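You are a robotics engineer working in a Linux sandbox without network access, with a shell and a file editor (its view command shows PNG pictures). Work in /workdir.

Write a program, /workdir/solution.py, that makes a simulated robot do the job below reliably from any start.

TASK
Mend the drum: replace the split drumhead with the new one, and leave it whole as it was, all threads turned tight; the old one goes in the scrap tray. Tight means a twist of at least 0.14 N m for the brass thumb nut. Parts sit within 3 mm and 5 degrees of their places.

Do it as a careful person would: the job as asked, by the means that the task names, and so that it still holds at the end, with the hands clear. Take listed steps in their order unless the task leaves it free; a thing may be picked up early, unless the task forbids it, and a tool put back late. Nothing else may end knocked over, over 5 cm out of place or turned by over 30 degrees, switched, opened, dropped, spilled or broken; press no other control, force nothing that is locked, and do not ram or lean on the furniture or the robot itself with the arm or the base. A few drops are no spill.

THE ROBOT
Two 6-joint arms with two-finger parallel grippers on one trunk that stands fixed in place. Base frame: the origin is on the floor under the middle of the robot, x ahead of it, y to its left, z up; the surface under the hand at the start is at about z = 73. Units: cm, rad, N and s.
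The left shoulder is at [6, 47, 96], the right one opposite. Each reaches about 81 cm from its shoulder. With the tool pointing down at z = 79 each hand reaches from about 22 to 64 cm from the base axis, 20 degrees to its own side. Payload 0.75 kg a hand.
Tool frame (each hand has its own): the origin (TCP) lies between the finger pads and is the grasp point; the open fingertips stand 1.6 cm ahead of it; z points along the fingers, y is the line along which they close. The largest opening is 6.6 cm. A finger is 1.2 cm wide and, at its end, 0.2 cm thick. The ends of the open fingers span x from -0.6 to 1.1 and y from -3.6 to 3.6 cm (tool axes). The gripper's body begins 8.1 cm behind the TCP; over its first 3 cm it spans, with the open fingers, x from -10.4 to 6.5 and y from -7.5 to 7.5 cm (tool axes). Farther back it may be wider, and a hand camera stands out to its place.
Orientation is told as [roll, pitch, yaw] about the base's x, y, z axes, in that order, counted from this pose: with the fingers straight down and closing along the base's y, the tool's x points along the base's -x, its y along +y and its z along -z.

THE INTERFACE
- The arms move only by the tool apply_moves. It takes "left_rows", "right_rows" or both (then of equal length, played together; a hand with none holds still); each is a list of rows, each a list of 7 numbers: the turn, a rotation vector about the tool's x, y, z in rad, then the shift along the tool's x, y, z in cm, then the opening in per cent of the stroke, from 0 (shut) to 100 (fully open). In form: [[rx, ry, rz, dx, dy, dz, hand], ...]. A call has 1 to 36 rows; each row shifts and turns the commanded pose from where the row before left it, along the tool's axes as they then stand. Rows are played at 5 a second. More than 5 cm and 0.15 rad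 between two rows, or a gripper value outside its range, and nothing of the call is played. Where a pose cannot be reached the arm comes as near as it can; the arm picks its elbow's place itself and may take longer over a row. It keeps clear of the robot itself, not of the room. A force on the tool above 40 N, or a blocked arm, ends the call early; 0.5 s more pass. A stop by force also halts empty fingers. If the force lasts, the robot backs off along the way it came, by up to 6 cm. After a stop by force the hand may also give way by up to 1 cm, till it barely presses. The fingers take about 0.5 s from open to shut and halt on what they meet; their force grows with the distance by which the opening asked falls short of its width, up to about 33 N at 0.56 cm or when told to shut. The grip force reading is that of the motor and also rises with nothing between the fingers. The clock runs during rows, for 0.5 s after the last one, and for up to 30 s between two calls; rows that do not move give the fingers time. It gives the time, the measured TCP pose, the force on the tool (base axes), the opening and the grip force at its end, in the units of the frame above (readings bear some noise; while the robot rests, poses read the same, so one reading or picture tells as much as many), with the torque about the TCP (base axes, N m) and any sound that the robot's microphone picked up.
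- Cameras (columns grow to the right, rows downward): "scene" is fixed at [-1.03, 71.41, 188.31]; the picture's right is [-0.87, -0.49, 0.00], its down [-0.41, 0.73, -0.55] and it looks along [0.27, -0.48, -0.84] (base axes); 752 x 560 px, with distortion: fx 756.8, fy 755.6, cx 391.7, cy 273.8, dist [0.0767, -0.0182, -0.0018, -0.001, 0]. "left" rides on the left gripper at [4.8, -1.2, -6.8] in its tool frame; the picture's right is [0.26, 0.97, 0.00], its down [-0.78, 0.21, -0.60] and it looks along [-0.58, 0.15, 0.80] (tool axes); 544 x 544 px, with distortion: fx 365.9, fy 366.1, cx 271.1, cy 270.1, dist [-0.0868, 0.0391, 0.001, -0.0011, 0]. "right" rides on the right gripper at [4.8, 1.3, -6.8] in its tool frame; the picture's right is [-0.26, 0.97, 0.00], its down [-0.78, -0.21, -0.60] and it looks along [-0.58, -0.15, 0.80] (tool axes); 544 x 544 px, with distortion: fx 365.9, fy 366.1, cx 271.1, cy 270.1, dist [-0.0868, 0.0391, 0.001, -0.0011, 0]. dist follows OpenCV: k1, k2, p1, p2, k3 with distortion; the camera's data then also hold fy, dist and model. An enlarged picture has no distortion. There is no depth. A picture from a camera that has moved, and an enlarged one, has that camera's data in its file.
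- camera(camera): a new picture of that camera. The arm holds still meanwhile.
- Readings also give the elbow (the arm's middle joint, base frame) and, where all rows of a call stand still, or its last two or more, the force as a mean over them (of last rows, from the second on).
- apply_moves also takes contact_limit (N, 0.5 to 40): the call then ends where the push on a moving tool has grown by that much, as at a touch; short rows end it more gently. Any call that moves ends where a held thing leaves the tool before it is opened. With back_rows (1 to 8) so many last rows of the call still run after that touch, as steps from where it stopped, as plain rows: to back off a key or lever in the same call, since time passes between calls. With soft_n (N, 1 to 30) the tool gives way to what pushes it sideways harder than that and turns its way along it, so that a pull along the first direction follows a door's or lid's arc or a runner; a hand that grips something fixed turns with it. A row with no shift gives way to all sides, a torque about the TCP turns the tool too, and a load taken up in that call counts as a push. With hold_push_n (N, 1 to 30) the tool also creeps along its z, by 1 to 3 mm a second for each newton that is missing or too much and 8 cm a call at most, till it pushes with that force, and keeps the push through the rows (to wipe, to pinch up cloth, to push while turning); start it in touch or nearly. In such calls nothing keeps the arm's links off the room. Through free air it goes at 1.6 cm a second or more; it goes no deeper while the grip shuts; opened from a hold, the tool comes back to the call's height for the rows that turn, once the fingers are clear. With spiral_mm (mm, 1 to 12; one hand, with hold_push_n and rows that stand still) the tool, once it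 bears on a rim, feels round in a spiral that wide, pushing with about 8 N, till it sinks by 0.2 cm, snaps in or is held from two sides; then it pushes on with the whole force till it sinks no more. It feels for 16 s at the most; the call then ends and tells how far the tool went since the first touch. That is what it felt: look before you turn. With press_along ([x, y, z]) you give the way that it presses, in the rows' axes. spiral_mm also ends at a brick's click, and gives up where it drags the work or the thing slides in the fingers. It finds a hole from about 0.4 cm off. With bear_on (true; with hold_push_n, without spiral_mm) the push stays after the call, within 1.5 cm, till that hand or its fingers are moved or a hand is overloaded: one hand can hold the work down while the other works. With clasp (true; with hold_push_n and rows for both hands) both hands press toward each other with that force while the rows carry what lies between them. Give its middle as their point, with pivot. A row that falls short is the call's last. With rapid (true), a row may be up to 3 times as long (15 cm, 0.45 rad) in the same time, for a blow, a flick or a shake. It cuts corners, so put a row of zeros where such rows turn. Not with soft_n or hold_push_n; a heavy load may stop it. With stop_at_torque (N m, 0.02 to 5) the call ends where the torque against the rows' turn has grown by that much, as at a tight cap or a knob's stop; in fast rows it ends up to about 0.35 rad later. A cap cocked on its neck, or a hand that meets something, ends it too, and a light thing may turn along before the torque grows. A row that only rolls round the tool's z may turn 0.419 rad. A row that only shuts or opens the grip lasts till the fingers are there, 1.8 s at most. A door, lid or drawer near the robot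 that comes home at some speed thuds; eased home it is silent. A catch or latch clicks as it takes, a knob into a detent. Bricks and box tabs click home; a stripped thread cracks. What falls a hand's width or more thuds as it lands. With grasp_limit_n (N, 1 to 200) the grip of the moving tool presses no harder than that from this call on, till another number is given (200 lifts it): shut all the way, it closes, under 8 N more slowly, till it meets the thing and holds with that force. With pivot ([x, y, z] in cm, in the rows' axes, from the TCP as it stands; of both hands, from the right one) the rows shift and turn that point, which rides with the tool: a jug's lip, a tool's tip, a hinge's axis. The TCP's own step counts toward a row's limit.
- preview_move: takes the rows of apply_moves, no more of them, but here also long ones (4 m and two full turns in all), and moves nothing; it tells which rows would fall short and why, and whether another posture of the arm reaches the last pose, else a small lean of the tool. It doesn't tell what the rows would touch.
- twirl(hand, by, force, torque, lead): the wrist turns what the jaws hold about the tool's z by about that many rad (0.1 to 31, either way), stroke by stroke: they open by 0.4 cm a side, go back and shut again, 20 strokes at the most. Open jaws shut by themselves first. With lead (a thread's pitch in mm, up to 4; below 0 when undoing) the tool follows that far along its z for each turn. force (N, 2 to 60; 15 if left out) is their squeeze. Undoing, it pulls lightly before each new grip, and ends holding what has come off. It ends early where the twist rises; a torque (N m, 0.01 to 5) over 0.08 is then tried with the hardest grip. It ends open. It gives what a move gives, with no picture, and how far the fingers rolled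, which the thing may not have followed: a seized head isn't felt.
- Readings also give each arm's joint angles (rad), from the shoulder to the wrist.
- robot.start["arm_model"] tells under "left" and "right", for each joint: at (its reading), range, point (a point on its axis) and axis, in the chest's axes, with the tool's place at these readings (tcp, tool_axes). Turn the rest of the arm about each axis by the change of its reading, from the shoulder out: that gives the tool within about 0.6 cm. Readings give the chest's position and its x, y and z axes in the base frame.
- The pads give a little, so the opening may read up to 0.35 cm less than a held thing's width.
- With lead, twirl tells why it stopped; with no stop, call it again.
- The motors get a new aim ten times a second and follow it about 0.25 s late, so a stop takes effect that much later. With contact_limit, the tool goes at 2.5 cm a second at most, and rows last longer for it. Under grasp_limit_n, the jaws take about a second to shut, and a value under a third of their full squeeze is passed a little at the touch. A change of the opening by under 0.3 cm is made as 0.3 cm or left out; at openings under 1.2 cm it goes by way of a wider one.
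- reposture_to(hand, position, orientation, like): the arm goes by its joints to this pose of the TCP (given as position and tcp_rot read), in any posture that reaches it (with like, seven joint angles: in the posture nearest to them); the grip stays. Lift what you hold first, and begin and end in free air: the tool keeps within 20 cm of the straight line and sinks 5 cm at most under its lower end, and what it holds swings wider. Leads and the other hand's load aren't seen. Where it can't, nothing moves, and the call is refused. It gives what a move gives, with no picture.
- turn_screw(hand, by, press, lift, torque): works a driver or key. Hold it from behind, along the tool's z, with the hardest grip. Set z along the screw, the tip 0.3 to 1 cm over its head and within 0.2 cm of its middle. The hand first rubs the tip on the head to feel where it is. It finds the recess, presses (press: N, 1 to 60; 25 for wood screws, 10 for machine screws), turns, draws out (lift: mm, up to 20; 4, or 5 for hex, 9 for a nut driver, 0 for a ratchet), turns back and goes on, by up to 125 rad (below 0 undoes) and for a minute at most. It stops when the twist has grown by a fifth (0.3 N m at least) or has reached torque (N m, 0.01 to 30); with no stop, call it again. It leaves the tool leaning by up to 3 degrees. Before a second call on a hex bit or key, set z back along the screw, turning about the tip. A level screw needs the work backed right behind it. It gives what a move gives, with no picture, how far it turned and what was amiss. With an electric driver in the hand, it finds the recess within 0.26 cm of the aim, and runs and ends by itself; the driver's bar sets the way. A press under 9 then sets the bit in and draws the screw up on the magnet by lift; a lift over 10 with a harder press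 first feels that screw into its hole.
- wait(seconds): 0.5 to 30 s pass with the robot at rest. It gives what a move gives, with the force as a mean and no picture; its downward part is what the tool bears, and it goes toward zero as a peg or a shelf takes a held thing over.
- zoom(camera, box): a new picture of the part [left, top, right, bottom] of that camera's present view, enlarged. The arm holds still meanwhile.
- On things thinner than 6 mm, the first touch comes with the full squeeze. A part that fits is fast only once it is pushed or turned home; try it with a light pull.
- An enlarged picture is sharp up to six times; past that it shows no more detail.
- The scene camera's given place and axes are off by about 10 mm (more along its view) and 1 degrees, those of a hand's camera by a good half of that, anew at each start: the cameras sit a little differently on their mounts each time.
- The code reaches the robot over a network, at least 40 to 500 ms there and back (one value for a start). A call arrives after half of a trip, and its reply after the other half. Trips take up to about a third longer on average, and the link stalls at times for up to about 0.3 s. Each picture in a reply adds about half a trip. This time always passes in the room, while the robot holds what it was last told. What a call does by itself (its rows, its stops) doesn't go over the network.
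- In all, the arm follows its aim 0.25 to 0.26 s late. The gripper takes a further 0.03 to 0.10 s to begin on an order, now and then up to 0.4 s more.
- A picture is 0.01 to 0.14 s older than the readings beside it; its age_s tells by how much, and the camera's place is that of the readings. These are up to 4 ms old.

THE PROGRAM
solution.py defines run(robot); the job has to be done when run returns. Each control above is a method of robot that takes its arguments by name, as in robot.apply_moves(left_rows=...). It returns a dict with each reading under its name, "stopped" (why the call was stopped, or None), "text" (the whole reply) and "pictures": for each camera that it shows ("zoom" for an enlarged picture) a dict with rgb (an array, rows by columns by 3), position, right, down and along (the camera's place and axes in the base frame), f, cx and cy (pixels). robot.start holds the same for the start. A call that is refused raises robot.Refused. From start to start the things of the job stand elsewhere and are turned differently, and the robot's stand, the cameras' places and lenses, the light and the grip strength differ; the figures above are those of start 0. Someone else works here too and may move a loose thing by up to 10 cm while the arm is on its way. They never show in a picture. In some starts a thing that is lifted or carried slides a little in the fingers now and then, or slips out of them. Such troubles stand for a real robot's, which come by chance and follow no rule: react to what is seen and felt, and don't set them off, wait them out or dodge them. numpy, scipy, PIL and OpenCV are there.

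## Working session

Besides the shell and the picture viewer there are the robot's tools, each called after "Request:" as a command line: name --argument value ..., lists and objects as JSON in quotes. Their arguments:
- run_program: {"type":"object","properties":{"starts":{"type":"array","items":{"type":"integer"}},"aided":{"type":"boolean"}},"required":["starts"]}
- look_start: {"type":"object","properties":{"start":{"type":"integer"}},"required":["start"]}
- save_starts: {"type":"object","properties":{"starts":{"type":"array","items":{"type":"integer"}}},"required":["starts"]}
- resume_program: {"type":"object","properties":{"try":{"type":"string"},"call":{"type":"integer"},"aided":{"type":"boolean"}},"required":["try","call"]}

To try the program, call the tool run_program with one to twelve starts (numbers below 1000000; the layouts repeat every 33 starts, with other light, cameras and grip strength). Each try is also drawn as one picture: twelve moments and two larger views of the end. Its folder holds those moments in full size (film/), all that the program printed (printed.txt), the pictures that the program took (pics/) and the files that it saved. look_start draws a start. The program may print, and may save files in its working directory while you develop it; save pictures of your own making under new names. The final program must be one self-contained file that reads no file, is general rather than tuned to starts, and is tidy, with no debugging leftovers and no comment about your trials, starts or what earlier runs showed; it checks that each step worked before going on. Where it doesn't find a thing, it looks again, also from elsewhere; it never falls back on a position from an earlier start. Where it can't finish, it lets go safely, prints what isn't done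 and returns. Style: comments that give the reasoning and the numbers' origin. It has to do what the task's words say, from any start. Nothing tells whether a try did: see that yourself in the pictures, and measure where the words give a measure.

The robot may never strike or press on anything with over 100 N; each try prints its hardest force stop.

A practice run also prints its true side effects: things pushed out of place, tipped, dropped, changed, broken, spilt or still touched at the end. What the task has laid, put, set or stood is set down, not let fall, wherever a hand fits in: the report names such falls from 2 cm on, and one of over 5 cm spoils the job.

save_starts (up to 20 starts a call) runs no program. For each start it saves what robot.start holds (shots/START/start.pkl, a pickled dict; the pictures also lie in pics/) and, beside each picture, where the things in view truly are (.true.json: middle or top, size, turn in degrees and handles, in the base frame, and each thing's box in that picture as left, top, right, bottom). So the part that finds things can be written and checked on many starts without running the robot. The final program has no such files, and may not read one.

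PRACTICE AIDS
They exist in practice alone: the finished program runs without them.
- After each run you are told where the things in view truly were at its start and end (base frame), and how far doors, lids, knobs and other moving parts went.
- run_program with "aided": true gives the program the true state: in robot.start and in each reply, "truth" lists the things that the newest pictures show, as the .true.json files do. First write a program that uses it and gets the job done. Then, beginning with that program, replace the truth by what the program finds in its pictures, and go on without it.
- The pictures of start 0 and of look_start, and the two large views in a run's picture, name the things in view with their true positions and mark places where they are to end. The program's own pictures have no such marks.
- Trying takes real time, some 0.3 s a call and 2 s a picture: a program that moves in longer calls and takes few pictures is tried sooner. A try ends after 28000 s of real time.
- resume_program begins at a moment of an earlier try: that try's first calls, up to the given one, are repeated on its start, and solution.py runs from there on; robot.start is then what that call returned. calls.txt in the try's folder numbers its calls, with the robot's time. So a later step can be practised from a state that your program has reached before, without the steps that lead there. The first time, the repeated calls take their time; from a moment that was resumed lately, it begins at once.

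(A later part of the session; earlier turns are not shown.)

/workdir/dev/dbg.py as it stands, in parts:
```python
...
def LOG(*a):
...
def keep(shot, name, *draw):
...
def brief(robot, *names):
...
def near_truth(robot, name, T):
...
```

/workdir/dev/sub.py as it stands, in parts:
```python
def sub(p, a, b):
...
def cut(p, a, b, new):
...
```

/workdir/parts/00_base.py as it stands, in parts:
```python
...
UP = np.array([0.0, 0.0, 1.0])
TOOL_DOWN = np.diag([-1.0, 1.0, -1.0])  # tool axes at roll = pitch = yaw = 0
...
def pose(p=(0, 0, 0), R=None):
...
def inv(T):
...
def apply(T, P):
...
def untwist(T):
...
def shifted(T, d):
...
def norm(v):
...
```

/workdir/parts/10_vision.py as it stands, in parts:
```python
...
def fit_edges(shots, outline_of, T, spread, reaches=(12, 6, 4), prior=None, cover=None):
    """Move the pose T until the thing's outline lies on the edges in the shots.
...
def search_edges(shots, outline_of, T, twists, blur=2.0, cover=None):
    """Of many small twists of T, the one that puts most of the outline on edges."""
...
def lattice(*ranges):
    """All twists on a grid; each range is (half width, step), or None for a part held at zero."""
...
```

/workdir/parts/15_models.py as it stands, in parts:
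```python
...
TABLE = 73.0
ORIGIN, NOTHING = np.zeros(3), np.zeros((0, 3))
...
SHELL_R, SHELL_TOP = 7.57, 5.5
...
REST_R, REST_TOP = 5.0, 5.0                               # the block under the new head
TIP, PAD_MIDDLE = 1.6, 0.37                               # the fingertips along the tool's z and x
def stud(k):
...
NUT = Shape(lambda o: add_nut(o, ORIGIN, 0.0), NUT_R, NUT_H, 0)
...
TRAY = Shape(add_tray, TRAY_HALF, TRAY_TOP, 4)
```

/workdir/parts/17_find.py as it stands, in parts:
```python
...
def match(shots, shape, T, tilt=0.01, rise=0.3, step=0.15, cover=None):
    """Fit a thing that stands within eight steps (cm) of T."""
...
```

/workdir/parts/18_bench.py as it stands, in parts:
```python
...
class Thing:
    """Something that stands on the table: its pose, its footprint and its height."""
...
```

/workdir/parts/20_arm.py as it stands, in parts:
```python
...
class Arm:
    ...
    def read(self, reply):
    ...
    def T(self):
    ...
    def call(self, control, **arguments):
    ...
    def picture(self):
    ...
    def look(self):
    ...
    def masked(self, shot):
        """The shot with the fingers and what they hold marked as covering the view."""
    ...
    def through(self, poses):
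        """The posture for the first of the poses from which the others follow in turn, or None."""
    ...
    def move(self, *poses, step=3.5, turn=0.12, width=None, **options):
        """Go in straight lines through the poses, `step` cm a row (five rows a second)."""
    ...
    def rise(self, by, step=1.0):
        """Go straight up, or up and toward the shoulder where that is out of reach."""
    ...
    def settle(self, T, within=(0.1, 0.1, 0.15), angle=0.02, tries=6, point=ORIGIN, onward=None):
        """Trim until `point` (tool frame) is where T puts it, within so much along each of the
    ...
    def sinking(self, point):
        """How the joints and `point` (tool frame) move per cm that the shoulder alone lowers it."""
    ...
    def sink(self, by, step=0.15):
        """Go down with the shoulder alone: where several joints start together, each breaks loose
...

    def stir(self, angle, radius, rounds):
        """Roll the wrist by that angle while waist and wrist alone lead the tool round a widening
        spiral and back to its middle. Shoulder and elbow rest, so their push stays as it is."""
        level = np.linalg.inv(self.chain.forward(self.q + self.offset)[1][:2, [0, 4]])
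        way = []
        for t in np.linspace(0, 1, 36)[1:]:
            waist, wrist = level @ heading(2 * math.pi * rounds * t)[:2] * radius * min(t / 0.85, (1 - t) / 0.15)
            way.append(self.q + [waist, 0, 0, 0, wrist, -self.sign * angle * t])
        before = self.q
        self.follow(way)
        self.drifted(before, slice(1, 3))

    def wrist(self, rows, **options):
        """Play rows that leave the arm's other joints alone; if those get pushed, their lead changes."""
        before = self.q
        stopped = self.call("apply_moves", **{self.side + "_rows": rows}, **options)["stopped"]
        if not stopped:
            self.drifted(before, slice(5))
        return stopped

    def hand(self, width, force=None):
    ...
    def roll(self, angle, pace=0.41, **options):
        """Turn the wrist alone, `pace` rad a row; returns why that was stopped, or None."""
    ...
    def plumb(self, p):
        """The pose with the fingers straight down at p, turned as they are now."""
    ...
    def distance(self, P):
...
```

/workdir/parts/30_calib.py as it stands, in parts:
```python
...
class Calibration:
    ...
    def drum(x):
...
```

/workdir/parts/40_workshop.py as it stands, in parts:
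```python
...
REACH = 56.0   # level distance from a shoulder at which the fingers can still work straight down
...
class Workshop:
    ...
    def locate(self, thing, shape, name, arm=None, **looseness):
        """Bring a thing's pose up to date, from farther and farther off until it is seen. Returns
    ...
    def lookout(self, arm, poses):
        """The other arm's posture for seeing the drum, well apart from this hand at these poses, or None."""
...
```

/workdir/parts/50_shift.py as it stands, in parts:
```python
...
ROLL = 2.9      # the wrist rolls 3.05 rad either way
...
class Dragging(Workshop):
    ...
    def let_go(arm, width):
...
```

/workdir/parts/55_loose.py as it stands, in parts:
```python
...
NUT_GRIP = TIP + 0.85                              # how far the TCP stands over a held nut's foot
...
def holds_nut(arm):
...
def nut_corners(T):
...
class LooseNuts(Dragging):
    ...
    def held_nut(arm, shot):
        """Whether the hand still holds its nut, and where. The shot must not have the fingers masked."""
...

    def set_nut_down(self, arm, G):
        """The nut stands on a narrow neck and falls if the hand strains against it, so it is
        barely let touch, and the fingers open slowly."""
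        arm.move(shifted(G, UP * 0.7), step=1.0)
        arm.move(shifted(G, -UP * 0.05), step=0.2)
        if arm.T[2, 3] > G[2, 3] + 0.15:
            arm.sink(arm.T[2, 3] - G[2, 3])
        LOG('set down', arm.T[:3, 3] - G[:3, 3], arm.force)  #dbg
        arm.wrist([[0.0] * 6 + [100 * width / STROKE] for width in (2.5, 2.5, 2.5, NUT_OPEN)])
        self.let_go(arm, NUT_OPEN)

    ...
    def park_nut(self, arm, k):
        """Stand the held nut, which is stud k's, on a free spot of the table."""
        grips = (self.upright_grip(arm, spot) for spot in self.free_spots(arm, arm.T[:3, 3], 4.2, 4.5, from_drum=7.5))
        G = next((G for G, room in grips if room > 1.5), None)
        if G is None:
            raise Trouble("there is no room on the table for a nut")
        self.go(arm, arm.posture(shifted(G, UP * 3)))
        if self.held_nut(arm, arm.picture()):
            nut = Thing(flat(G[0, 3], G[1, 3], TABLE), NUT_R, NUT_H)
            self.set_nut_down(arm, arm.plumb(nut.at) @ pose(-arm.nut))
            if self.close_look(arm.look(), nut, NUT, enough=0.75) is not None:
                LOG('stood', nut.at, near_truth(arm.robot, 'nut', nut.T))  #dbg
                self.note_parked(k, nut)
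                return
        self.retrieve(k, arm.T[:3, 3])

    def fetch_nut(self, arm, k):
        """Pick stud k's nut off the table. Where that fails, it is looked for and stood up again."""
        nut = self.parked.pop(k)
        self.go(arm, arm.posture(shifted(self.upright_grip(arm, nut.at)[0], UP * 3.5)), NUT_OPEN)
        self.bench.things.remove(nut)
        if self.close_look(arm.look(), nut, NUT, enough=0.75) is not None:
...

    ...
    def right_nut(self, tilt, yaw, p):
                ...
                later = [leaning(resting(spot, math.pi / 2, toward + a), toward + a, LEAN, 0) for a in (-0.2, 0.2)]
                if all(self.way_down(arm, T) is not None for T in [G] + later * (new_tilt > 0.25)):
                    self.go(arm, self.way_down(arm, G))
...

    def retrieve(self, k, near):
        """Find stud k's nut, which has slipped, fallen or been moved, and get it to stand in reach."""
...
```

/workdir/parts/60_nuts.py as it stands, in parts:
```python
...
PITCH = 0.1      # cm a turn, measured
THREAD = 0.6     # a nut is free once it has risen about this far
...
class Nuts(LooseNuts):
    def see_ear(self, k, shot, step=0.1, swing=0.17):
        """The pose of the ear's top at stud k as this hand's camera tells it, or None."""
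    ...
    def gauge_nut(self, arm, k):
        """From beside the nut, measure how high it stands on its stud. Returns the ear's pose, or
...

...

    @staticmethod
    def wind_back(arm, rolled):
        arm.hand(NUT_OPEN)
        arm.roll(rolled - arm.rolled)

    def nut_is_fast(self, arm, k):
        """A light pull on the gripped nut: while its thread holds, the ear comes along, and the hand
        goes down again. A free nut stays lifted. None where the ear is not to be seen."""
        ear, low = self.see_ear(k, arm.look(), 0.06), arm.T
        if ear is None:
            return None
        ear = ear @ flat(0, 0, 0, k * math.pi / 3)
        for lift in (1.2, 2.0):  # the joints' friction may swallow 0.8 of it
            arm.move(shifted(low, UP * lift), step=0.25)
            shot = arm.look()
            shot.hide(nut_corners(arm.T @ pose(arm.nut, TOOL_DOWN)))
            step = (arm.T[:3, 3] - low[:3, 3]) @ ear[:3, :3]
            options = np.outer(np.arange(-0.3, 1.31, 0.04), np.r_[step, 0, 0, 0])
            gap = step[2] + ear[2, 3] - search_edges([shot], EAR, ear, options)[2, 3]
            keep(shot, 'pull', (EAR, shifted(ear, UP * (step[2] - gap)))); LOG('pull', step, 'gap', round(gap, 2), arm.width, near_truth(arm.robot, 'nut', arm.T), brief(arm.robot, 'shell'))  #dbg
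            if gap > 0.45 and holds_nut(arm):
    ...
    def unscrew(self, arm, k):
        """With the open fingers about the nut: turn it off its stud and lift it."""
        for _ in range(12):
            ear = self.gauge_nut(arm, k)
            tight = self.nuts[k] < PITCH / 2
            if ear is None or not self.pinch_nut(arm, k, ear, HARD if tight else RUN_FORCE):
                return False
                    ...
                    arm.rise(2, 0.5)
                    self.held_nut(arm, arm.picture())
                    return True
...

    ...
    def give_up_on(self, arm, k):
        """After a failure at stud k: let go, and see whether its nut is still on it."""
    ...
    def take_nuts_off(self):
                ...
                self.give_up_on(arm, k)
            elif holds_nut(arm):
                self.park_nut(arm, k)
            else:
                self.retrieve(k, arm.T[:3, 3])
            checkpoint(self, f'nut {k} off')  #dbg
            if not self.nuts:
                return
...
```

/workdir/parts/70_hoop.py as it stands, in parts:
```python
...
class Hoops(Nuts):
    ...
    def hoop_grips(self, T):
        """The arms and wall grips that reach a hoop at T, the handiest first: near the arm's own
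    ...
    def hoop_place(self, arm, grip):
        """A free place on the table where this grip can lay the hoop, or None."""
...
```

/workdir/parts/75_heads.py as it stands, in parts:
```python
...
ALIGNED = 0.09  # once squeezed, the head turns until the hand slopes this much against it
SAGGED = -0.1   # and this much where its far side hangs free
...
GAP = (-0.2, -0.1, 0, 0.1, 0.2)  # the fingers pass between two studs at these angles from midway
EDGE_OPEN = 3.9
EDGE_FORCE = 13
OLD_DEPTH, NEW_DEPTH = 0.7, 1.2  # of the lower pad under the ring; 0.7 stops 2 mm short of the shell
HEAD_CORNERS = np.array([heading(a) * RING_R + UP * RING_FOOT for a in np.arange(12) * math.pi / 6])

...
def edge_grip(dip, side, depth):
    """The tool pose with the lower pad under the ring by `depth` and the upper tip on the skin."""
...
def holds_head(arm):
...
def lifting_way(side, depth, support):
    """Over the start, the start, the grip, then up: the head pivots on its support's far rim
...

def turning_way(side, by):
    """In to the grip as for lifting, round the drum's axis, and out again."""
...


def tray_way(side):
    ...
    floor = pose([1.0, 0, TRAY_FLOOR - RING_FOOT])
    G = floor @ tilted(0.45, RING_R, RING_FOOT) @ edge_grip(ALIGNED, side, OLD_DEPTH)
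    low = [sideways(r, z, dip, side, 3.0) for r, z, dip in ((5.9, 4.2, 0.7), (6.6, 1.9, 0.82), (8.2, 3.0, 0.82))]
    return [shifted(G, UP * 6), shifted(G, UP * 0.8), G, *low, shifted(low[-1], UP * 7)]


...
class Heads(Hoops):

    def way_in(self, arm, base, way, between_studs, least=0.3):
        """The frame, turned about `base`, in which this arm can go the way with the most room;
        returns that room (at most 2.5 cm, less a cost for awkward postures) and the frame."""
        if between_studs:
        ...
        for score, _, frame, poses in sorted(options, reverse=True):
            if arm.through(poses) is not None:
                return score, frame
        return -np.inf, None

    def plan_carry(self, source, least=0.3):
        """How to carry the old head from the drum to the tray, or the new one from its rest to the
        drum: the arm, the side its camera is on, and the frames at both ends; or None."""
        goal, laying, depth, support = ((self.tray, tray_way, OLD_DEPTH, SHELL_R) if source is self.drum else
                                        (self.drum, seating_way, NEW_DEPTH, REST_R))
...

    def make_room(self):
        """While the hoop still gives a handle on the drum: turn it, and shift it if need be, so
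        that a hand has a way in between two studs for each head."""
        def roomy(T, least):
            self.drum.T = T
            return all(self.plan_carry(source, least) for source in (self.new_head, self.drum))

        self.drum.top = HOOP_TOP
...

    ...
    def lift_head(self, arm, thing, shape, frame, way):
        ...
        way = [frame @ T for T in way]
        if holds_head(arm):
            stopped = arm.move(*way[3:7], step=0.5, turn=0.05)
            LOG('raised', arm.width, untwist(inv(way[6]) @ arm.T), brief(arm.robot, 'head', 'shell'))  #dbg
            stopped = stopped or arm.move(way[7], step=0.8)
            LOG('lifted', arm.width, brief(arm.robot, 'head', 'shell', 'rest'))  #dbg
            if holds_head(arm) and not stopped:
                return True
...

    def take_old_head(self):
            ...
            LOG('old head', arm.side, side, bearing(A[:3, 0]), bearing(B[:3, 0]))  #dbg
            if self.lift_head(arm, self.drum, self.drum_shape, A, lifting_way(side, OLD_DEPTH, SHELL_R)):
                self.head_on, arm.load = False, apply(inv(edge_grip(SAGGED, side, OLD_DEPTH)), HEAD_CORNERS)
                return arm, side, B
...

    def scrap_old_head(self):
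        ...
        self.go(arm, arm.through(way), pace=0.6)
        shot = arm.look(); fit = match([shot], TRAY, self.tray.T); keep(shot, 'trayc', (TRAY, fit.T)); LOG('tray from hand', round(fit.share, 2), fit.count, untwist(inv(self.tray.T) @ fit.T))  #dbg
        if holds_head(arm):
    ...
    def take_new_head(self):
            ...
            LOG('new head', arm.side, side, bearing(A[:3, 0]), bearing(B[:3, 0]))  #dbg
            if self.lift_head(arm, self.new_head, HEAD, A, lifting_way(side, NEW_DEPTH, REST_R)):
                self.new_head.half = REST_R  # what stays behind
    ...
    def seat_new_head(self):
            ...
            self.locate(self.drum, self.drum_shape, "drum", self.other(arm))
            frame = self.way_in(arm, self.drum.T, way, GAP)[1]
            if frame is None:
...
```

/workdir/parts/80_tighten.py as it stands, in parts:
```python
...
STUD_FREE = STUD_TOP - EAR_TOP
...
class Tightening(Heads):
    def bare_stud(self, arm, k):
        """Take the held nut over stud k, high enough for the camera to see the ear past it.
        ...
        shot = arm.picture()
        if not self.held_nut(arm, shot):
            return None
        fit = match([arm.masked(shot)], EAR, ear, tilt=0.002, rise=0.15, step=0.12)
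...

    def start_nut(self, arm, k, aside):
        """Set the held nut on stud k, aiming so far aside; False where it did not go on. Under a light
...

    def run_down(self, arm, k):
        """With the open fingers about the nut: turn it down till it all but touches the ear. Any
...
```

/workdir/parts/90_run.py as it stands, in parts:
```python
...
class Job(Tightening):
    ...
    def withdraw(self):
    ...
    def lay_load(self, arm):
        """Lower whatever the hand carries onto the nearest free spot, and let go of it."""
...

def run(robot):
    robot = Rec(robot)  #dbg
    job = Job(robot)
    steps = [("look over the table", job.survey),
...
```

```bash
cd /workdir && cat parts/17_find.py && sed -n 95,232p parts/10_vision.py
```

```text
# ---------------------------------------------------------------- finding things on the table

CELL = 0.5
GRID_X, GRID_Y = np.arange(14, 84, CELL), np.arange(-90, 90, CELL)
GRID = np.stack(np.meshgrid(GRID_X, GRID_Y, indexing="ij"), -1)


def top_view(shot, image, z, fineness=1):
    """An image of the shot laid on the level plane at height z, and where that is in view."""
    xs, ys = (a[0] + CELL * ((np.arange(len(a) * fineness) + 0.5) / fineness - 0.5) for a in (GRID_X, GRID_Y))
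    X = apply(inv(shot.T), np.stack([*np.meshgrid(xs, ys, indexing="ij"), np.full((len(xs), len(ys)), z)], -1))
    uv = shot.project(X)
    return cv2.remap(image, uv.astype(np.float32), None, cv2.INTER_LINEAR), shot.shows(uv) & (X[..., 2] > 3)


def edge_directions(shot, z):
    """Edges in the top view as complex numbers with the angle doubled, so that sides don't count."""
    planes, seen = top_view(shot, shot.planes * np.float32([1, 1.5]), z, 3)
    g = (cv2.Sobel(planes, -1, 0, 1) + 1j * cv2.Sobel(planes, -1, 1, 0)) / 8
    field = (g * g).sum(-1)
    field *= cv2.erode(seen.astype(np.uint8), np.ones((3, 3))) / (np.abs(field) + 0.03 ** 2)
    return field.reshape(len(GRID_X), 3, len(GRID_Y), 3).mean((1, 3))


def rim_pattern(shape, yaw):
    """The edge directions that the shape's rim makes, with half a centimetre of tolerance."""
    a = np.arange(-32, 33) * CELL
    w = (a[:, None] + 1j * a) * np.exp(-1j * yaw)
    if shape.repeats == 4:
        size, direction = np.maximum(abs(w.real), abs(w.imag)), np.sign(abs(w.real) - abs(w.imag))
    else:
        size, direction = abs(w), w * w / (abs(w) ** 2 + 1e-9)
    return np.exp(-0.5 * ((size - shape.rim) / 0.5) ** 2) * direction * np.exp(2j * yaw)


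def candidates(shot, shape, near, allowed, count=3):
    """Level poses at the height of `near`, in the allowed cells, where a rim like the shape's shows."""
    field = edge_directions(shot, near[2, 3] + shape.height)
    yaws = np.arange(0, math.pi / 2, 0.1) if shape.repeats == 4 else [0.0]
    votes = np.stack([sum(cv2.filter2D(part(field), -1, part(rim_pattern(shape, yaw)), borderType=cv2.BORDER_CONSTANT)
                          for part in (np.real, np.imag)) for yaw in yaws])
    votes *= allowed
    for _ in range(count):
        k, i, j = np.unravel_index(votes.argmax(), votes.shape)
        if votes[k, i, j] < 10:  # a whole rim gives about a hundred
            return
        yield flat(*GRID[i, j], near[2, 3], yaws[k])
        votes *= np.linalg.norm(GRID - GRID[i, j], axis=-1) > 3


def turned_like(T, other, repeats):
    """Of the poses that look the same as T, the one turned most like `other`."""
    turn = bearing((inv(other) @ T)[:3, 0])
    return T @ flat(0, 0, 0, (wrap(turn, 2 * math.pi / repeats) if repeats else 0) - turn)


def match(shots, shape, T, tilt=0.01, rise=0.3, step=0.15, cover=None):
    """Fit a thing that stands within eight steps (cm) of T."""
    turn = (0.6 * step, 0.12 * step) if shape.repeats else None
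    twists = lattice((8 * step, step), (8 * step, step), None, None, None, turn)
    found = search_edges(shots, shape, T, twists, cover=cover)
    return fit_edges(shots, shape, found, [2, 2, rise, tilt, tilt, 0.1 if turn else 1e-4], (10, 6, 4), cover=cover)


def match_turned(shot, shape, T, pivot, swing, **looseness):
    """Like `match`, for a thing that may also have turned by `swing` about a point of its own."""
    best = Fit(T)
    for turn in sorted(np.arange(-int(swing / 0.08), int(swing / 0.08) + 1) * 0.08, key=abs):
        fit = match([shot], shape, T @ flat(*pivot, turn) @ pose(-pivot), **looseness)
        if fit.share > best.share + 0.02:
            best = fit
        if best.share > 0.88:  # a fit that is off by an ear's width stays under 0.75
            break
    return best


def find(shot, shape, near, within, others=(), **looseness):
    """The best fit of the shape within so far of the pose `near`, and clear of the other things."""
    best, allowed = Fit(near), np.linalg.norm(GRID - near[:2, 3], axis=-1) < within
    for thing in others:
        allowed &= thing.gap(GRID) > 0
    for T in candidates(shot, shape, near, allowed):
        yaws = bearing(near[:3, 0]) + np.arange(-3, 3) * math.pi / 18 if shape.repeats == 6 else [0.0]
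        for yaw in yaws:
            fit = match([shot], shape, T @ flat(0, 0, 0, yaw), **looseness)
            if fit.count > 60 and fit.share > best.share:
                best = fit
    best.T = turned_like(best.T, near, shape.repeats)
    if shape.repeats == 6 and best.count:  # where nuts are missing, one of the six turns fits better
        fits = [fit_edges([shot], shape, best.T @ flat(0, 0, 0, k * math.pi / 3), [0.1] * 3 + [0.005] * 3, (4,))
                for k in range(6)]
        best = max(fits, key=lambda fit: fit.share + 0.04 * (fit is fits[0]))
    return best


def bare_table(shots):
    """The grid cells that any shot shows in the table's colour."""
    bare = np.zeros(GRID.shape[:2], bool)
    for shot in shots:
        colour, seen = top_view(shot, cv2.blur(shot.rgb.astype(np.float32), (3, 3)), TABLE)
        r, g, b = np.moveaxis(colour, -1, 0)
        tint = np.dstack([r - b, 2 * g - r - b]) / (r + g + b + 1)[..., None]
        warm = seen & (tint[..., 0] > 0.06) & (r > 40)
        if warm.sum() > 500:
            bare |= warm & (np.abs(tint - np.median(tint[warm], 0)).max(-1) < 0.035)
    return cv2.morphologyEx(bare.astype(np.uint8), cv2.MORPH_OPEN, np.ones((3, 3))) > 0
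            self.line(foot + UP * z0, foot + UP * z1, n, heading(a), kind if half > 0 else -1)

    def line(self, A, B, n, outward, kind=ANY):
        t = (np.arange(n * self.detail) + 0.5) / (n * self.detail)
        self.add(A + t[:, None] * (B - A), unit(B - A), outward, kind)

    def in_sight(self, P):
        """Which points no solid covers; solids are shrunk a little so that their own edges pass."""
        e = 0.03
        d = unit(self.eye - P)
        d = np.where(np.abs(d) < 1e-6, 1e-6, d)
        clear = np.ones(len(P), bool)
        for c, inner, outer, z0, z1 in self.tubes:
            ta, tb = (z0 + e - P[:, 2]) / d[:, 2], (z1 - e - P[:, 2]) / d[:, 2]
            t0, t1 = np.maximum(np.minimum(ta, tb), 0), np.maximum(ta, tb)
            o, v = P[:, :2] - c[:2], d[:, :2]
            nearest = np.clip(-(o * v).sum(1) / (v * v).sum(1), t0, t1)
            r0, r1, rn = (np.linalg.norm(o + t[:, None] * v, axis=1) for t in (t0, t1, nearest))
            clear &= ~((t1 > t0) & (rn < outer - e) & (np.maximum(r0, r1) > inner + e))
        for yaw, low, high in self.boxes:
            R = rot(UP * yaw)
            o, v = P @ R, d @ R
            v = np.where(np.abs(v) < 1e-6, 1e-6, v)
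            ta, tb = (np.array(low) + e - o) / v, (np.array(high) - e - o) / v
            clear &= np.maximum(np.minimum(ta, tb).max(1), 0) >= np.maximum(ta, tb).min(1)
        return clear


def edge_samples(shot, outline_of, T, cover=None):
    """The visible edge points of a thing at pose T: pixels, normals in the picture, kinds, and
    how far each moves along its normal for a twist of the thing about its own origin."""
    C = inv(shot.T) @ T
    outline = outline_of(inv(C)[:3, 3])
    P, along, outward, kind = (np.concatenate(x) for x in zip(*outline.edges))
    X = apply(C, P)
    keep = (kind >= 0) & (X[:, 2] > 2) & shot.shows(shot.project(X))
    keep[keep] = outline.in_sight(P[keep])
    if cover is not None:
        cover_of, at = cover
        keep[keep] = cover_of(apply(inv(at), shot.T[:3, 3])).in_sight(apply(inv(at) @ T, P[keep]))
    P, X, along, outward, kind = P[keep], X[keep], along[keep], outward[keep], kind[keep]
    uv = shot.project(X)
    G = np.stack([(shot.project(X + 0.01 * C[:3, i]) - uv) / 0.01 for i in range(3)], -1)
    normal = unit(np.einsum("nij,nj->ni", G, along)[:, ::-1] * [1, -1])
    a = np.einsum("ni,nij->nj", normal, G)
    sign = np.where((a * outward).sum(1) < 0, -1.0, 1.0)[:, None]
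    return uv, normal * sign, kind, np.c_[a, np.cross(P, a)] * sign


def edge_strength(shot, uv, normal, kind, reach):
    """Edge strength (0 to 1) at each pixel step within `reach` along each normal."""
    steps = np.arange(-reach - 1, reach + 2)
    grid = (uv[:, None] + steps[None, :, None] * normal[:, None]).astype(np.float32)
    aside = (normal[:, None, ::-1] * [1, -1]).astype(np.float32)
    v = sum(cv2.remap(shot.planes, grid + j * aside, None, cv2.INTER_LINEAR,
                      borderMode=cv2.BORDER_REPLICATE) for j in (-1, 0, 1)) / 3
    slope = (v[:, 2:] - v[:, :-2]) / 2
    light, warmth, k = slope[..., 0], slope[..., 1], kind[:, None]
    s = np.select([k == ANY, k == BRASS, k == BLUE, k == DARK, k == LIGHT],
                  [np.hypot(light, 1.5 * warmth), -warmth, warmth, light, -light])
    s = np.maximum(s, 0) * shot.shows(grid[:, 1:-1])
    return s / (s + 0.03)  # 0.03 a pixel is a clear edge; glints count for little more


class Fit:
    """A fitted pose, the share of its edges that were found, and its information matrix."""

    def __init__(self, T, share=0.0, count=0, information=None):
        self.T, self.share, self.count, self.information = T, share, count, information


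def fit_edges(shots, outline_of, T, spread, reaches=(12, 6, 4), prior=None, cover=None):
    """Move the pose T until the thing's outline lies on the edges in the shots.

    `spread` is the prior's standard deviation for each part of the twist. Each point is drawn
    softly toward all edges near it, over a shrinking range, so a wrong neighbour seldom wins.
    """
    prior = T if prior is None else prior
    stiffness = np.diag(1 / np.array(spread, float) ** 2)
    for reach in reaches:
        parts = []
        for shot in shots:
            uv, normal, kind, J = edge_samples(shot, outline_of, T, cover)
            if len(uv):
                parts.append((edge_strength(shot, uv, normal, kind, reach + 2), kind, J))
        if sum(len(p[1]) for p in parts) < 8:
            return Fit(T)
        s, kind, J = (np.concatenate(x) for x in zip(*parts))
        left, mid, right = s[:, :-2], s[:, 1:-1], s[:, 2:]
        peak = (mid >= left) & (mid > right) & (mid > 0.21)
        place = np.arange(-reach - 1, reach + 2) + peak * 0.5 * (left - right) / np.minimum(
            left - 2 * mid + right, -1e-9)
        trust = np.where(kind == ANY, 1.0, 2.0)
        strength = peak * mid * trust[:, None]
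        x0, x = untwist(inv(prior) @ T), np.zeros(6)
        for sigma in np.geomspace(reach / 2, max(reach / 8, 0.8), 8):
            gap = place - (J @ x)[:, None]
            w = strength * np.exp(-0.5 * (gap / sigma) ** 2)
            total = w.sum(1)
            pull = (w * gap).sum(1) / (total + 1e-9)
            # Neighbouring points err alike, so each counts as if it were three sigma uncertain.
            weight = trust * total / (total + 0.15) / (3 * sigma) ** 2
            H = (J.T * weight) @ J
            x += np.linalg.solve(H + stiffness, J.T @ (weight * pull) - stiffness @ (x0 + x))
        T = T @ twist(x)
    return Fit(T, float((total > 0.15).mean()), len(total), H)


def search_edges(shots, outline_of, T, twists, blur=2.0, cover=None):
    """Of many small twists of T, the one that puts most of the outline on edges."""
    score = np.zeros(len(twists))
    for shot in shots:
        uv, normal, kind, J = edge_samples(shot, outline_of, T, cover)
        if not len(uv):
            continue
        moves = np.round(twists @ J.T).astype(np.int32)
        reach = int(min(np.abs(moves).max() + 1, 120))
        s = edge_strength(shot, uv, normal, kind, reach).astype(np.float32)
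        s = cv2.GaussianBlur(s * s, (0, 0), sigmaX=blur, sigmaY=0.01)
        s = (s - s.mean(1, keepdims=True)) * np.where(kind == ANY, 1, 2)[:, None]
        score += s[np.arange(len(uv)), np.clip(moves + reach, 0, 2 * reach)].sum(1)
    return T @ twist(twists[score.argmax()])


def lattice(*ranges):
    """All twists on a grid; each range is (half width, step), or None for a part held at zero."""
    axes = [np.zeros(1) if r is None else np.arange(-r[0], r[0] + r[1] / 2, r[1]) for r in ranges]
    axes += [np.zeros(1)] * (6 - len(axes))
    return np.stack(np.meshgrid(*axes), -1).reshape(-1, 6)


def brass_patches(shot):
    """A mask for each brass-coloured patch."""
    table = np.percentile(shot.warmth[shot.light > 1.0], 75) if (shot.light > 1.0).any() else 0.13
    brass = (shot.warmth > np.clip(table, 0.08, 0.2) + 0.14) & (shot.light > 0.5) & (shot.hidden == 0)
    brass = cv2.morphologyEx(brass.astype(np.uint8), cv2.MORPH_OPEN, np.ones((3, 3)))
    return [cv2.drawContours(np.zeros_like(brass), [outline], 0, 1, cv2.FILLED)
            for outline in cv2.findContours(brass, cv2.RETR_EXTERNAL, cv2.CHAIN_APPROX_NONE)[0] if len(outline) > 25]
```

```bash
cd /workdir && rm -rf /tmp/parts_bak5 && cp -r parts /tmp/parts_bak5 && cat dev/sub.py && sed -n 1,40p parts/15_models.py && cat > /tmp/ed.py <<'E'
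exec(open('/workdir/dev/sub.py').read())
# --- arm: feeling round replaces stirring
cut('20_arm.py', "    def stir(self, angle", "    def wrist(self, rows", '''    def feel_round(self):
        """Let the robot feel for the hole under a light push."""
        self.call("apply_moves", **{self.side + "_rows": [[0.0] * 6 + [self.opening]] * 2}, hold_push_n=3, spiral_mm=4)
        self.lead = self.SAG.copy()

''')
# --- held nut
cut('55_loose.py', "    @staticmethod\n    def held_nut(", "    def set_nut_down(", '''    @staticmethod
    def see_held_nut(arm, shot):
        """Measure where the held nut sits, in a shot with the fingers not masked. False where it is
        gone, cannot be made out, or has slid to the edge of the pads."""
        if not holds_nut(arm):
            arm.load = NOTHING
            return False
        fits = []
        for slid in (0.0, 1.0):
            nut = arm.T @ pose(arm.nut + UP * slid, TOOL_DOWN)
            found = search_edges([shot], NUT, nut, lattice((0.5, 0.04), (0.12, 0.04), (0.6, 0.04)))
            fits.append(fit_edges([shot], NUT, found, [0.5, 0.5, 0.5, 0.002, 0.002, 1e-4], (6, 4, 4)))
        fit = fits[fits[1].share > fits[0].share + 0.05]
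        keep(shot, 'held', (NUT, fit.T)); LOG('held', [round(f.share, 2) for f in fits], fit.count, arm.nut, '->', apply(inv(arm.T), fit.T[:3, 3]))  #dbg
        if fit.share > 0.6:
            arm.nut = apply(inv(arm.T), fit.T[:3, 3])
        arm.load = nut_corners(pose(arm.nut, TOOL_DOWN))
        return fit.share > 0.7 and abs(arm.nut[0] - PAD_MIDDLE) < 0.55 and arm.nut[2] < NUT_GRIP + 0.5

''')
sub('55_loose.py', '''        if self.held_nut(arm, arm.picture()):
            nut = Thing(''', '''        self.see_held_nut(arm, arm.picture())
        if holds_nut(arm):
            nut = Thing(''')
sub('55_loose.py', '''            if self.held_nut(arm, arm.picture()):
                return True
        self.retrieve(k, nut.at)
        return False''', '''            if self.see_held_nut(arm, arm.picture()):
                return True
        if holds_nut(arm):
            self.park_nut(arm, k)
        else:
            self.retrieve(k, nut.at)
        return False''')
sub('55_loose.py', "Pick stud k's nut off the table. Where that fails, it is looked for and stood up again.", "Pick stud k's nut off the table. Where that fails, it is left standing for another try.")
sub('55_loose.py', "[G] + later * (new_tilt > 0.25)):", "[G] + (later if new_tilt > 0.25 else [])):")
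sub('60_nuts.py', "self.held_nut(arm, arm.picture())", "self.see_held_nut(arm, arm.picture())")
sub('60_nuts.py', '''        for _ in range(12):
            ear = self.gauge_nut(arm, k)
            tight = self.nuts[k] < PITCH / 2
''', '''        for stroke in range(12):
            ear = self.gauge_nut(arm, k)
            tight = self.nuts[k] < (PITCH / 2 if stroke else 2 * PITCH)
''')
sub('80_tighten.py', "        if not self.held_nut(arm, shot):\n", "        if not self.see_held_nut(arm, shot):\n")
cut('80_tighten.py', "    def start_nut(", "    def run_down(", '''    def on_stud(self, arm, k):
        """Whether the held nut has gone down on stud k, and not beside it. On the stud it may have
        drawn the drum along, so the ear is looked for under the nut."""
        foot, before = apply(arm.T, arm.nut), self.drum.T
        self.drum.T = shifted(before, (foot - apply(before, stud(k))) * [1, 1, 0])
        ear = self.see_ear(k, arm.look())
        LOG('on?', None if ear is None else (foot - ear[:3, 3]), near_truth(arm.robot, 'nut', arm.T), brief(arm.robot, 'shell')[9:])  #dbg
        if ear is None:
            self.drum.T = before
            return False
        return norm((foot - ear[:3, 3])[:2]) < 0.45  # beside the stud it is 0.8 off at least

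    def start_nut(self, arm, k, aside):
        """Set the held nut on stud k, aiming so far aside, and turn it till its thread catches; False
        where it did not go on. It is turned forward only: one that has just caught takes the drum
        along when it is turned back."""
        ear = self.bare_stud(arm, k)
        if ear is None:
            if holds_nut(arm):
                self.locate(self.drum, self.drum_shape, "drum", arm)
            return False

        def height():
            return apply(arm.T, arm.nut)[2] - ear[2, 3]

        top = arm.plumb(ear[:3, 3] + UP * STUD_FREE) @ pose(aside - arm.nut)
        onward = arm.sinking(arm.nut)[1]
        arm.move(shifted(top, -onward * 1.3), step=1.0)
        arm.move(shifted(top, -onward * 0.6), step=0.3)
        arm.settle(shifted(top, -onward * 0.45), (0.06, 0.06, 0.2), point=arm.nut, onward=onward)
        arm.sink(height() - THREAD - 0.1)
        h1, o1 = height(), apply(inv(top), apply(arm.T, arm.nut))[:2] - arm.nut[:2]  #dbg
        if height() > STUD_FREE - 0.2:
            arm.feel_round()
        LOG('sunk', arm.side, aside[:2], o1, 'h', np.array([h1, height()]), arm.nut)  #dbg
        if not (THREAD - 0.3 < height() < STUD_FREE - 0.15 and holds_nut(arm) and self.on_stud(arm, k)):
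            arm.rise(2.5, 0.4)
            return False
        arm.roll(ROLL - arm.rolled, pace=0.3)
        if holds_nut(arm):
            self.on_stud(arm, k)
        self.nuts[k], arm.load = THREAD, NOTHING
        self.wind_back(arm, -ROLL)
        return True

''')
sub('80_tighten.py', '''            if holds_nut(arm):
                self.park_nut(arm, k)  # for a fresh grip
            else:
                self.nuts[k] = THREAD
                self.give_up_on(arm, k)
''', '''            if holds_nut(arm):
                self.park_nut(arm, k)  # for a fresh grip
            else:
                self.nuts[k] = THREAD
                self.give_up_on(arm, k)
''')
# --- heads
sub('75_heads.py', "OLD_DEPTH, NEW_DEPTH = 0.7, 1.2  # of the lower pad under the ring; 0.7 stops 2 mm short of the shell",
 "OLD_DEPTH, NEW_DEPTH = 0.7, 1.2  # of the lower pad under the ring; 0.7 stops 2 mm short of the shell\nDEEP = 1.5      # and that of the second grip on the old head")
sub('75_heads.py', '''def turning_way(side, by):''', '''def old_head_way(side):
    """The shell leaves room for a shallow grip only. So once the old head is tilted, the open hand
    pushes it on against the far studs, 1.4 cm away, and slides deeper under it for a second grip."""
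    way = lifting_way(side, OLD_DEPTH, SHELL_R)[:6]
    deep = shifted(way[5], [1.5 + DEEP - OLD_DEPTH, 0, 0.5])
    return way + [deep, shifted(deep, [-0.9, 0, 1.5]), shifted(deep, [-0.9, 0, 5])]


def new_head_way(side):
    return lifting_way(side, NEW_DEPTH, REST_R)


def turning_way(side, by):''')
sub('75_heads.py', "edge_grip(ALIGNED, side, OLD_DEPTH)\n    low", "edge_grip(ALIGNED, side, DEEP)\n    low")
sub('75_heads.py', '''    def way_in(self, arm, base, way, between_studs, least=0.3):
        """The frame, turned about `base`, in which this arm can go the way with the most room;
        returns that room (at most 2.5 cm, less a cost for awkward postures) and the frame."""''',
'''    def way_in(self, arm, base, way, between_studs, least=0.3, watched=False):
        """The frame, turned about `base`, in which this arm can go the way with the most room, if need
        be in the other's view; returns that room (less a cost for awkward postures) and the frame."""''')
sub('75_heads.py', "            if arm.through(poses) is not None:\n", "            if arm.through(poses) is not None and (not watched or self.lookout(arm, poses) is not None):\n")
cut('75_heads.py', "        goal, laying, depth, support = (", "    def make_room(", '''        old = source is self.drum
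        goal, lifting, laying = (self.tray, old_head_way, tray_way) if old else (self.drum, new_head_way, seating_way)
        options = [(-np.inf, 0, None)]
        for arm in self.arms:
            for side in (1, -1):
                a, A = self.way_in(arm, source.T, lifting(side), GAP if old else (), least)
                if A is not None:
                    b, B = self.way_in(arm, goal.T, laying(side), () if old else GAP, least, watched=not old)
                    options.append((a + b, -len(options), (arm, side, A, B)))
        return max(options)[2]

''')
sub('75_heads.py', '''        that a hand has a way in between two studs for each head."""
        def roomy(T, least):
            self.drum.T = T
            return all(self.plan_carry(source, least) for source in (self.new_head, self.drum))
''', '''        that a hand has a way in between two studs for each head. The hand that lays the hoop aside
        needs reach to spare, as the drum creeps meanwhile."""
        def roomy(T, least):
            self.drum.T = T
            return (any(arm.distance((T @ grip)[:3, 3]) < REACH - 1.5 and self.hoop_place(arm, grip) is not None
                        for arm, grip in self.hoop_grips(T))
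                    and all(self.plan_carry(source, least) for source in (self.new_head, self.drum)))
''')
sub('75_heads.py', '''            stopped = arm.move(*way[3:7], step=0.5, turn=0.05)
            LOG('raised', arm.width, untwist(inv(way[6]) @ arm.T), brief(arm.robot, 'head', 'shell'))  #dbg
            stopped = stopped or arm.move(way[7], step=0.8)
            LOG('lifted', arm.width, brief(arm.robot, 'head', 'shell', 'rest'))  #dbg
''', '''            stopped = arm.move(*way[3:6], step=0.5, turn=0.05)
            arm.picture(); LOG('raised', arm.width, untwist(inv(way[5]) @ arm.T), brief(arm.robot, 'head', 'shell'))  #dbg
            if thing is self.drum and holds_head(arm) and not stopped:
                arm.hand(2.6)
                arm.move(way[6], step=0.4)
                keep(arm.picture(), 'deep'); LOG('pushed', arm.width, untwist(inv(way[6]) @ arm.T), brief(arm.robot, 'head', 'shell'))  #dbg
                arm.hand(0, EDGE_FORCE)
            stopped = stopped or arm.move(way[-2], step=0.5) or arm.move(way[-1], step=0.8)
            keep(arm.picture(), 'lifted'); LOG('lifted', arm.width, brief(arm.robot, 'head', 'shell', 'rest'))  #dbg
''')
sub('75_heads.py', '''A, lifting_way(side, OLD_DEPTH, SHELL_R)):
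                self.head_on, arm.load = False, apply(inv(edge_grip(SAGGED, side, OLD_DEPTH)), HEAD_CORNERS)''', '''A, old_head_way(side)):
                self.head_on, arm.load = False, apply(inv(edge_grip(SAGGED, side, DEEP)), HEAD_CORNERS)''')
sub('75_heads.py', "A, lifting_way(side, NEW_DEPTH, REST_R)):", "A, new_head_way(side)):")
sub('75_heads.py', "frame = self.way_in(arm, self.drum.T, way, GAP)[1]", "frame = self.way_in(arm, self.drum.T, way, GAP, watched=True)[1]")
cut('75_heads.py', "        shot = arm.look(); fit = match([shot], TRAY", "        if holds_head(arm):\n            arm.move(way[1], step=1.0)", "")
E
python3 /tmp/ed.py && grep -n "held_nut\|stir\|\.seek" parts/*.py | cut -c1-120
```

```text
def sub(p, a, b):
    p='/workdir/parts/'+p; s=open(p).read(); assert s.count(a)==1, (p, a, s.count(a)); open(p,'w').write(s.replace(a,b))

def cut(p, a, b, new):
    p='/workdir/parts/'+p; s=open(p).read(); assert s.count(a)==1,(p,a,s.count(a)); i=s.index(a); j=len(s) if b is None else s.index(b,i); open(p,'w').write(s[:i]+new+s[j:])


# ---------------------------------------------------------------- the parts' shapes
# Sizes in cm, measured on close pictures; heights count from the table under the shell.

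TABLE = 73.0
ORIGIN, NOTHING = np.zeros(3), np.zeros((0, 3))
STUD_CIRCLE, STUD_R, STUD_TOP = 10.4, 0.27, 6.3
SHELL_R, SHELL_TOP = 7.57, 5.5
RING_R, RING_FOOT, RING_TOP = 8.37, 4.3, 5.0              # a head, seated on the shell
SKIN_R, SKIN = 7.8, 5.7
HOOP_IN, HOOP_OUT, HOOP_TOP = 7.9, 8.37, 6.86
EAR_END, EAR_HALF, EAR_TOP, HOLE_R = 11.46, 1.06, 5.33, 0.43
NUT_R, FACE_R, NECK_R, BORE_R = 1.09, 1.0, 0.61, 0.32
NECK_H, KNURL_TOP, NUT_H = 1.3, 2.25, 2.4
TRAY_HALF, TRAY_TOP, TRAY_FLOOR = 11.0, 2.8, 0.4
REST_R, REST_TOP = 5.0, 5.0                               # the block under the new head
TIP, PAD_MIDDLE = 1.6, 0.37                               # the fingertips along the tool's z and x


def stud(k):
    return heading(k * math.pi / 3) * STUD_CIRCLE


def finger_edges(width, side, back):
    """Far inner and near outer edge of a finger, `back` cm behind its tip (tool frame)."""
    return (np.array([-0.117 - 0.357 * back, side * (width / 2 + 0.097 * back), TIP - back]),
            np.array([0.859 + 0.202 * back, side * (width / 2 + 0.18 + 0.426 * back), TIP - back]))


def open_fingers(eye):
    o = Outline(eye)
    for side in (1, -1):
        outward = np.array([0.0, side, 0.0])
        o.line(finger_edges(STROKE, side, 0.1)[0], finger_edges(STROKE, side, 4.5)[0], 24, -outward, DARK)
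        o.line(finger_edges(STROKE, side, 0.15)[1], finger_edges(STROKE, side, 2.2)[1], 20, outward, DARK)
        y = side * (STROKE / 2 + 0.014)
        o.line(np.array([0.0, y, TIP]), np.array([0.7, y, TIP]), 8, -outward, DARK)
    return o

parts/55_loose.py:66:    def see_held_nut(arm, shot):
parts/55_loose.py:113:        self.see_held_nut(arm, arm.picture())
parts/55_loose.py:139:            if self.see_held_nut(arm, arm.picture()):
parts/60_nuts.py:133:                    self.see_held_nut(arm, arm.picture())
parts/80_tighten.py:24:        if not self.see_held_nut(arm, shot):
```

```bash
cd /workdir && cat > /tmp/ed.py <<'E'
exec(open('/workdir/dev/sub.py').read())
cut('90_run.py', "        for arm in self.arms:\n            try:", "\n\ndef run(robot)", '''        if self.bench is None:
            return
        try:
            for arm in self.arms:
                if len(arm.load):
                    self.lay_load(arm)
                elif arm.T[2, 3] < TABLE + 12:
                    self.let_go(arm, EDGE_OPEN)
            self.withdraw()
        except (Trouble, self.arms[0].robot.Refused) as trouble:
            print(f"The hands could not be taken clear: {trouble}.")
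''')
E
python3 /tmp/ed.py && python3 dev/build.py dev/none.py && python3 dev/lint.py; cat dev/none.py | head -5
```

```text
undefined set()
unused {'run', 'restore'}
unknown attrs set()
long lines [1095, 1204, 1214, 1452, 1571, 1714, 1744, 1930, 1946, 1990, 2055, 2057, 2153, 2189, 2193, 2292, 2365, 2401, 2411, 2463, 2640, 2664]
```

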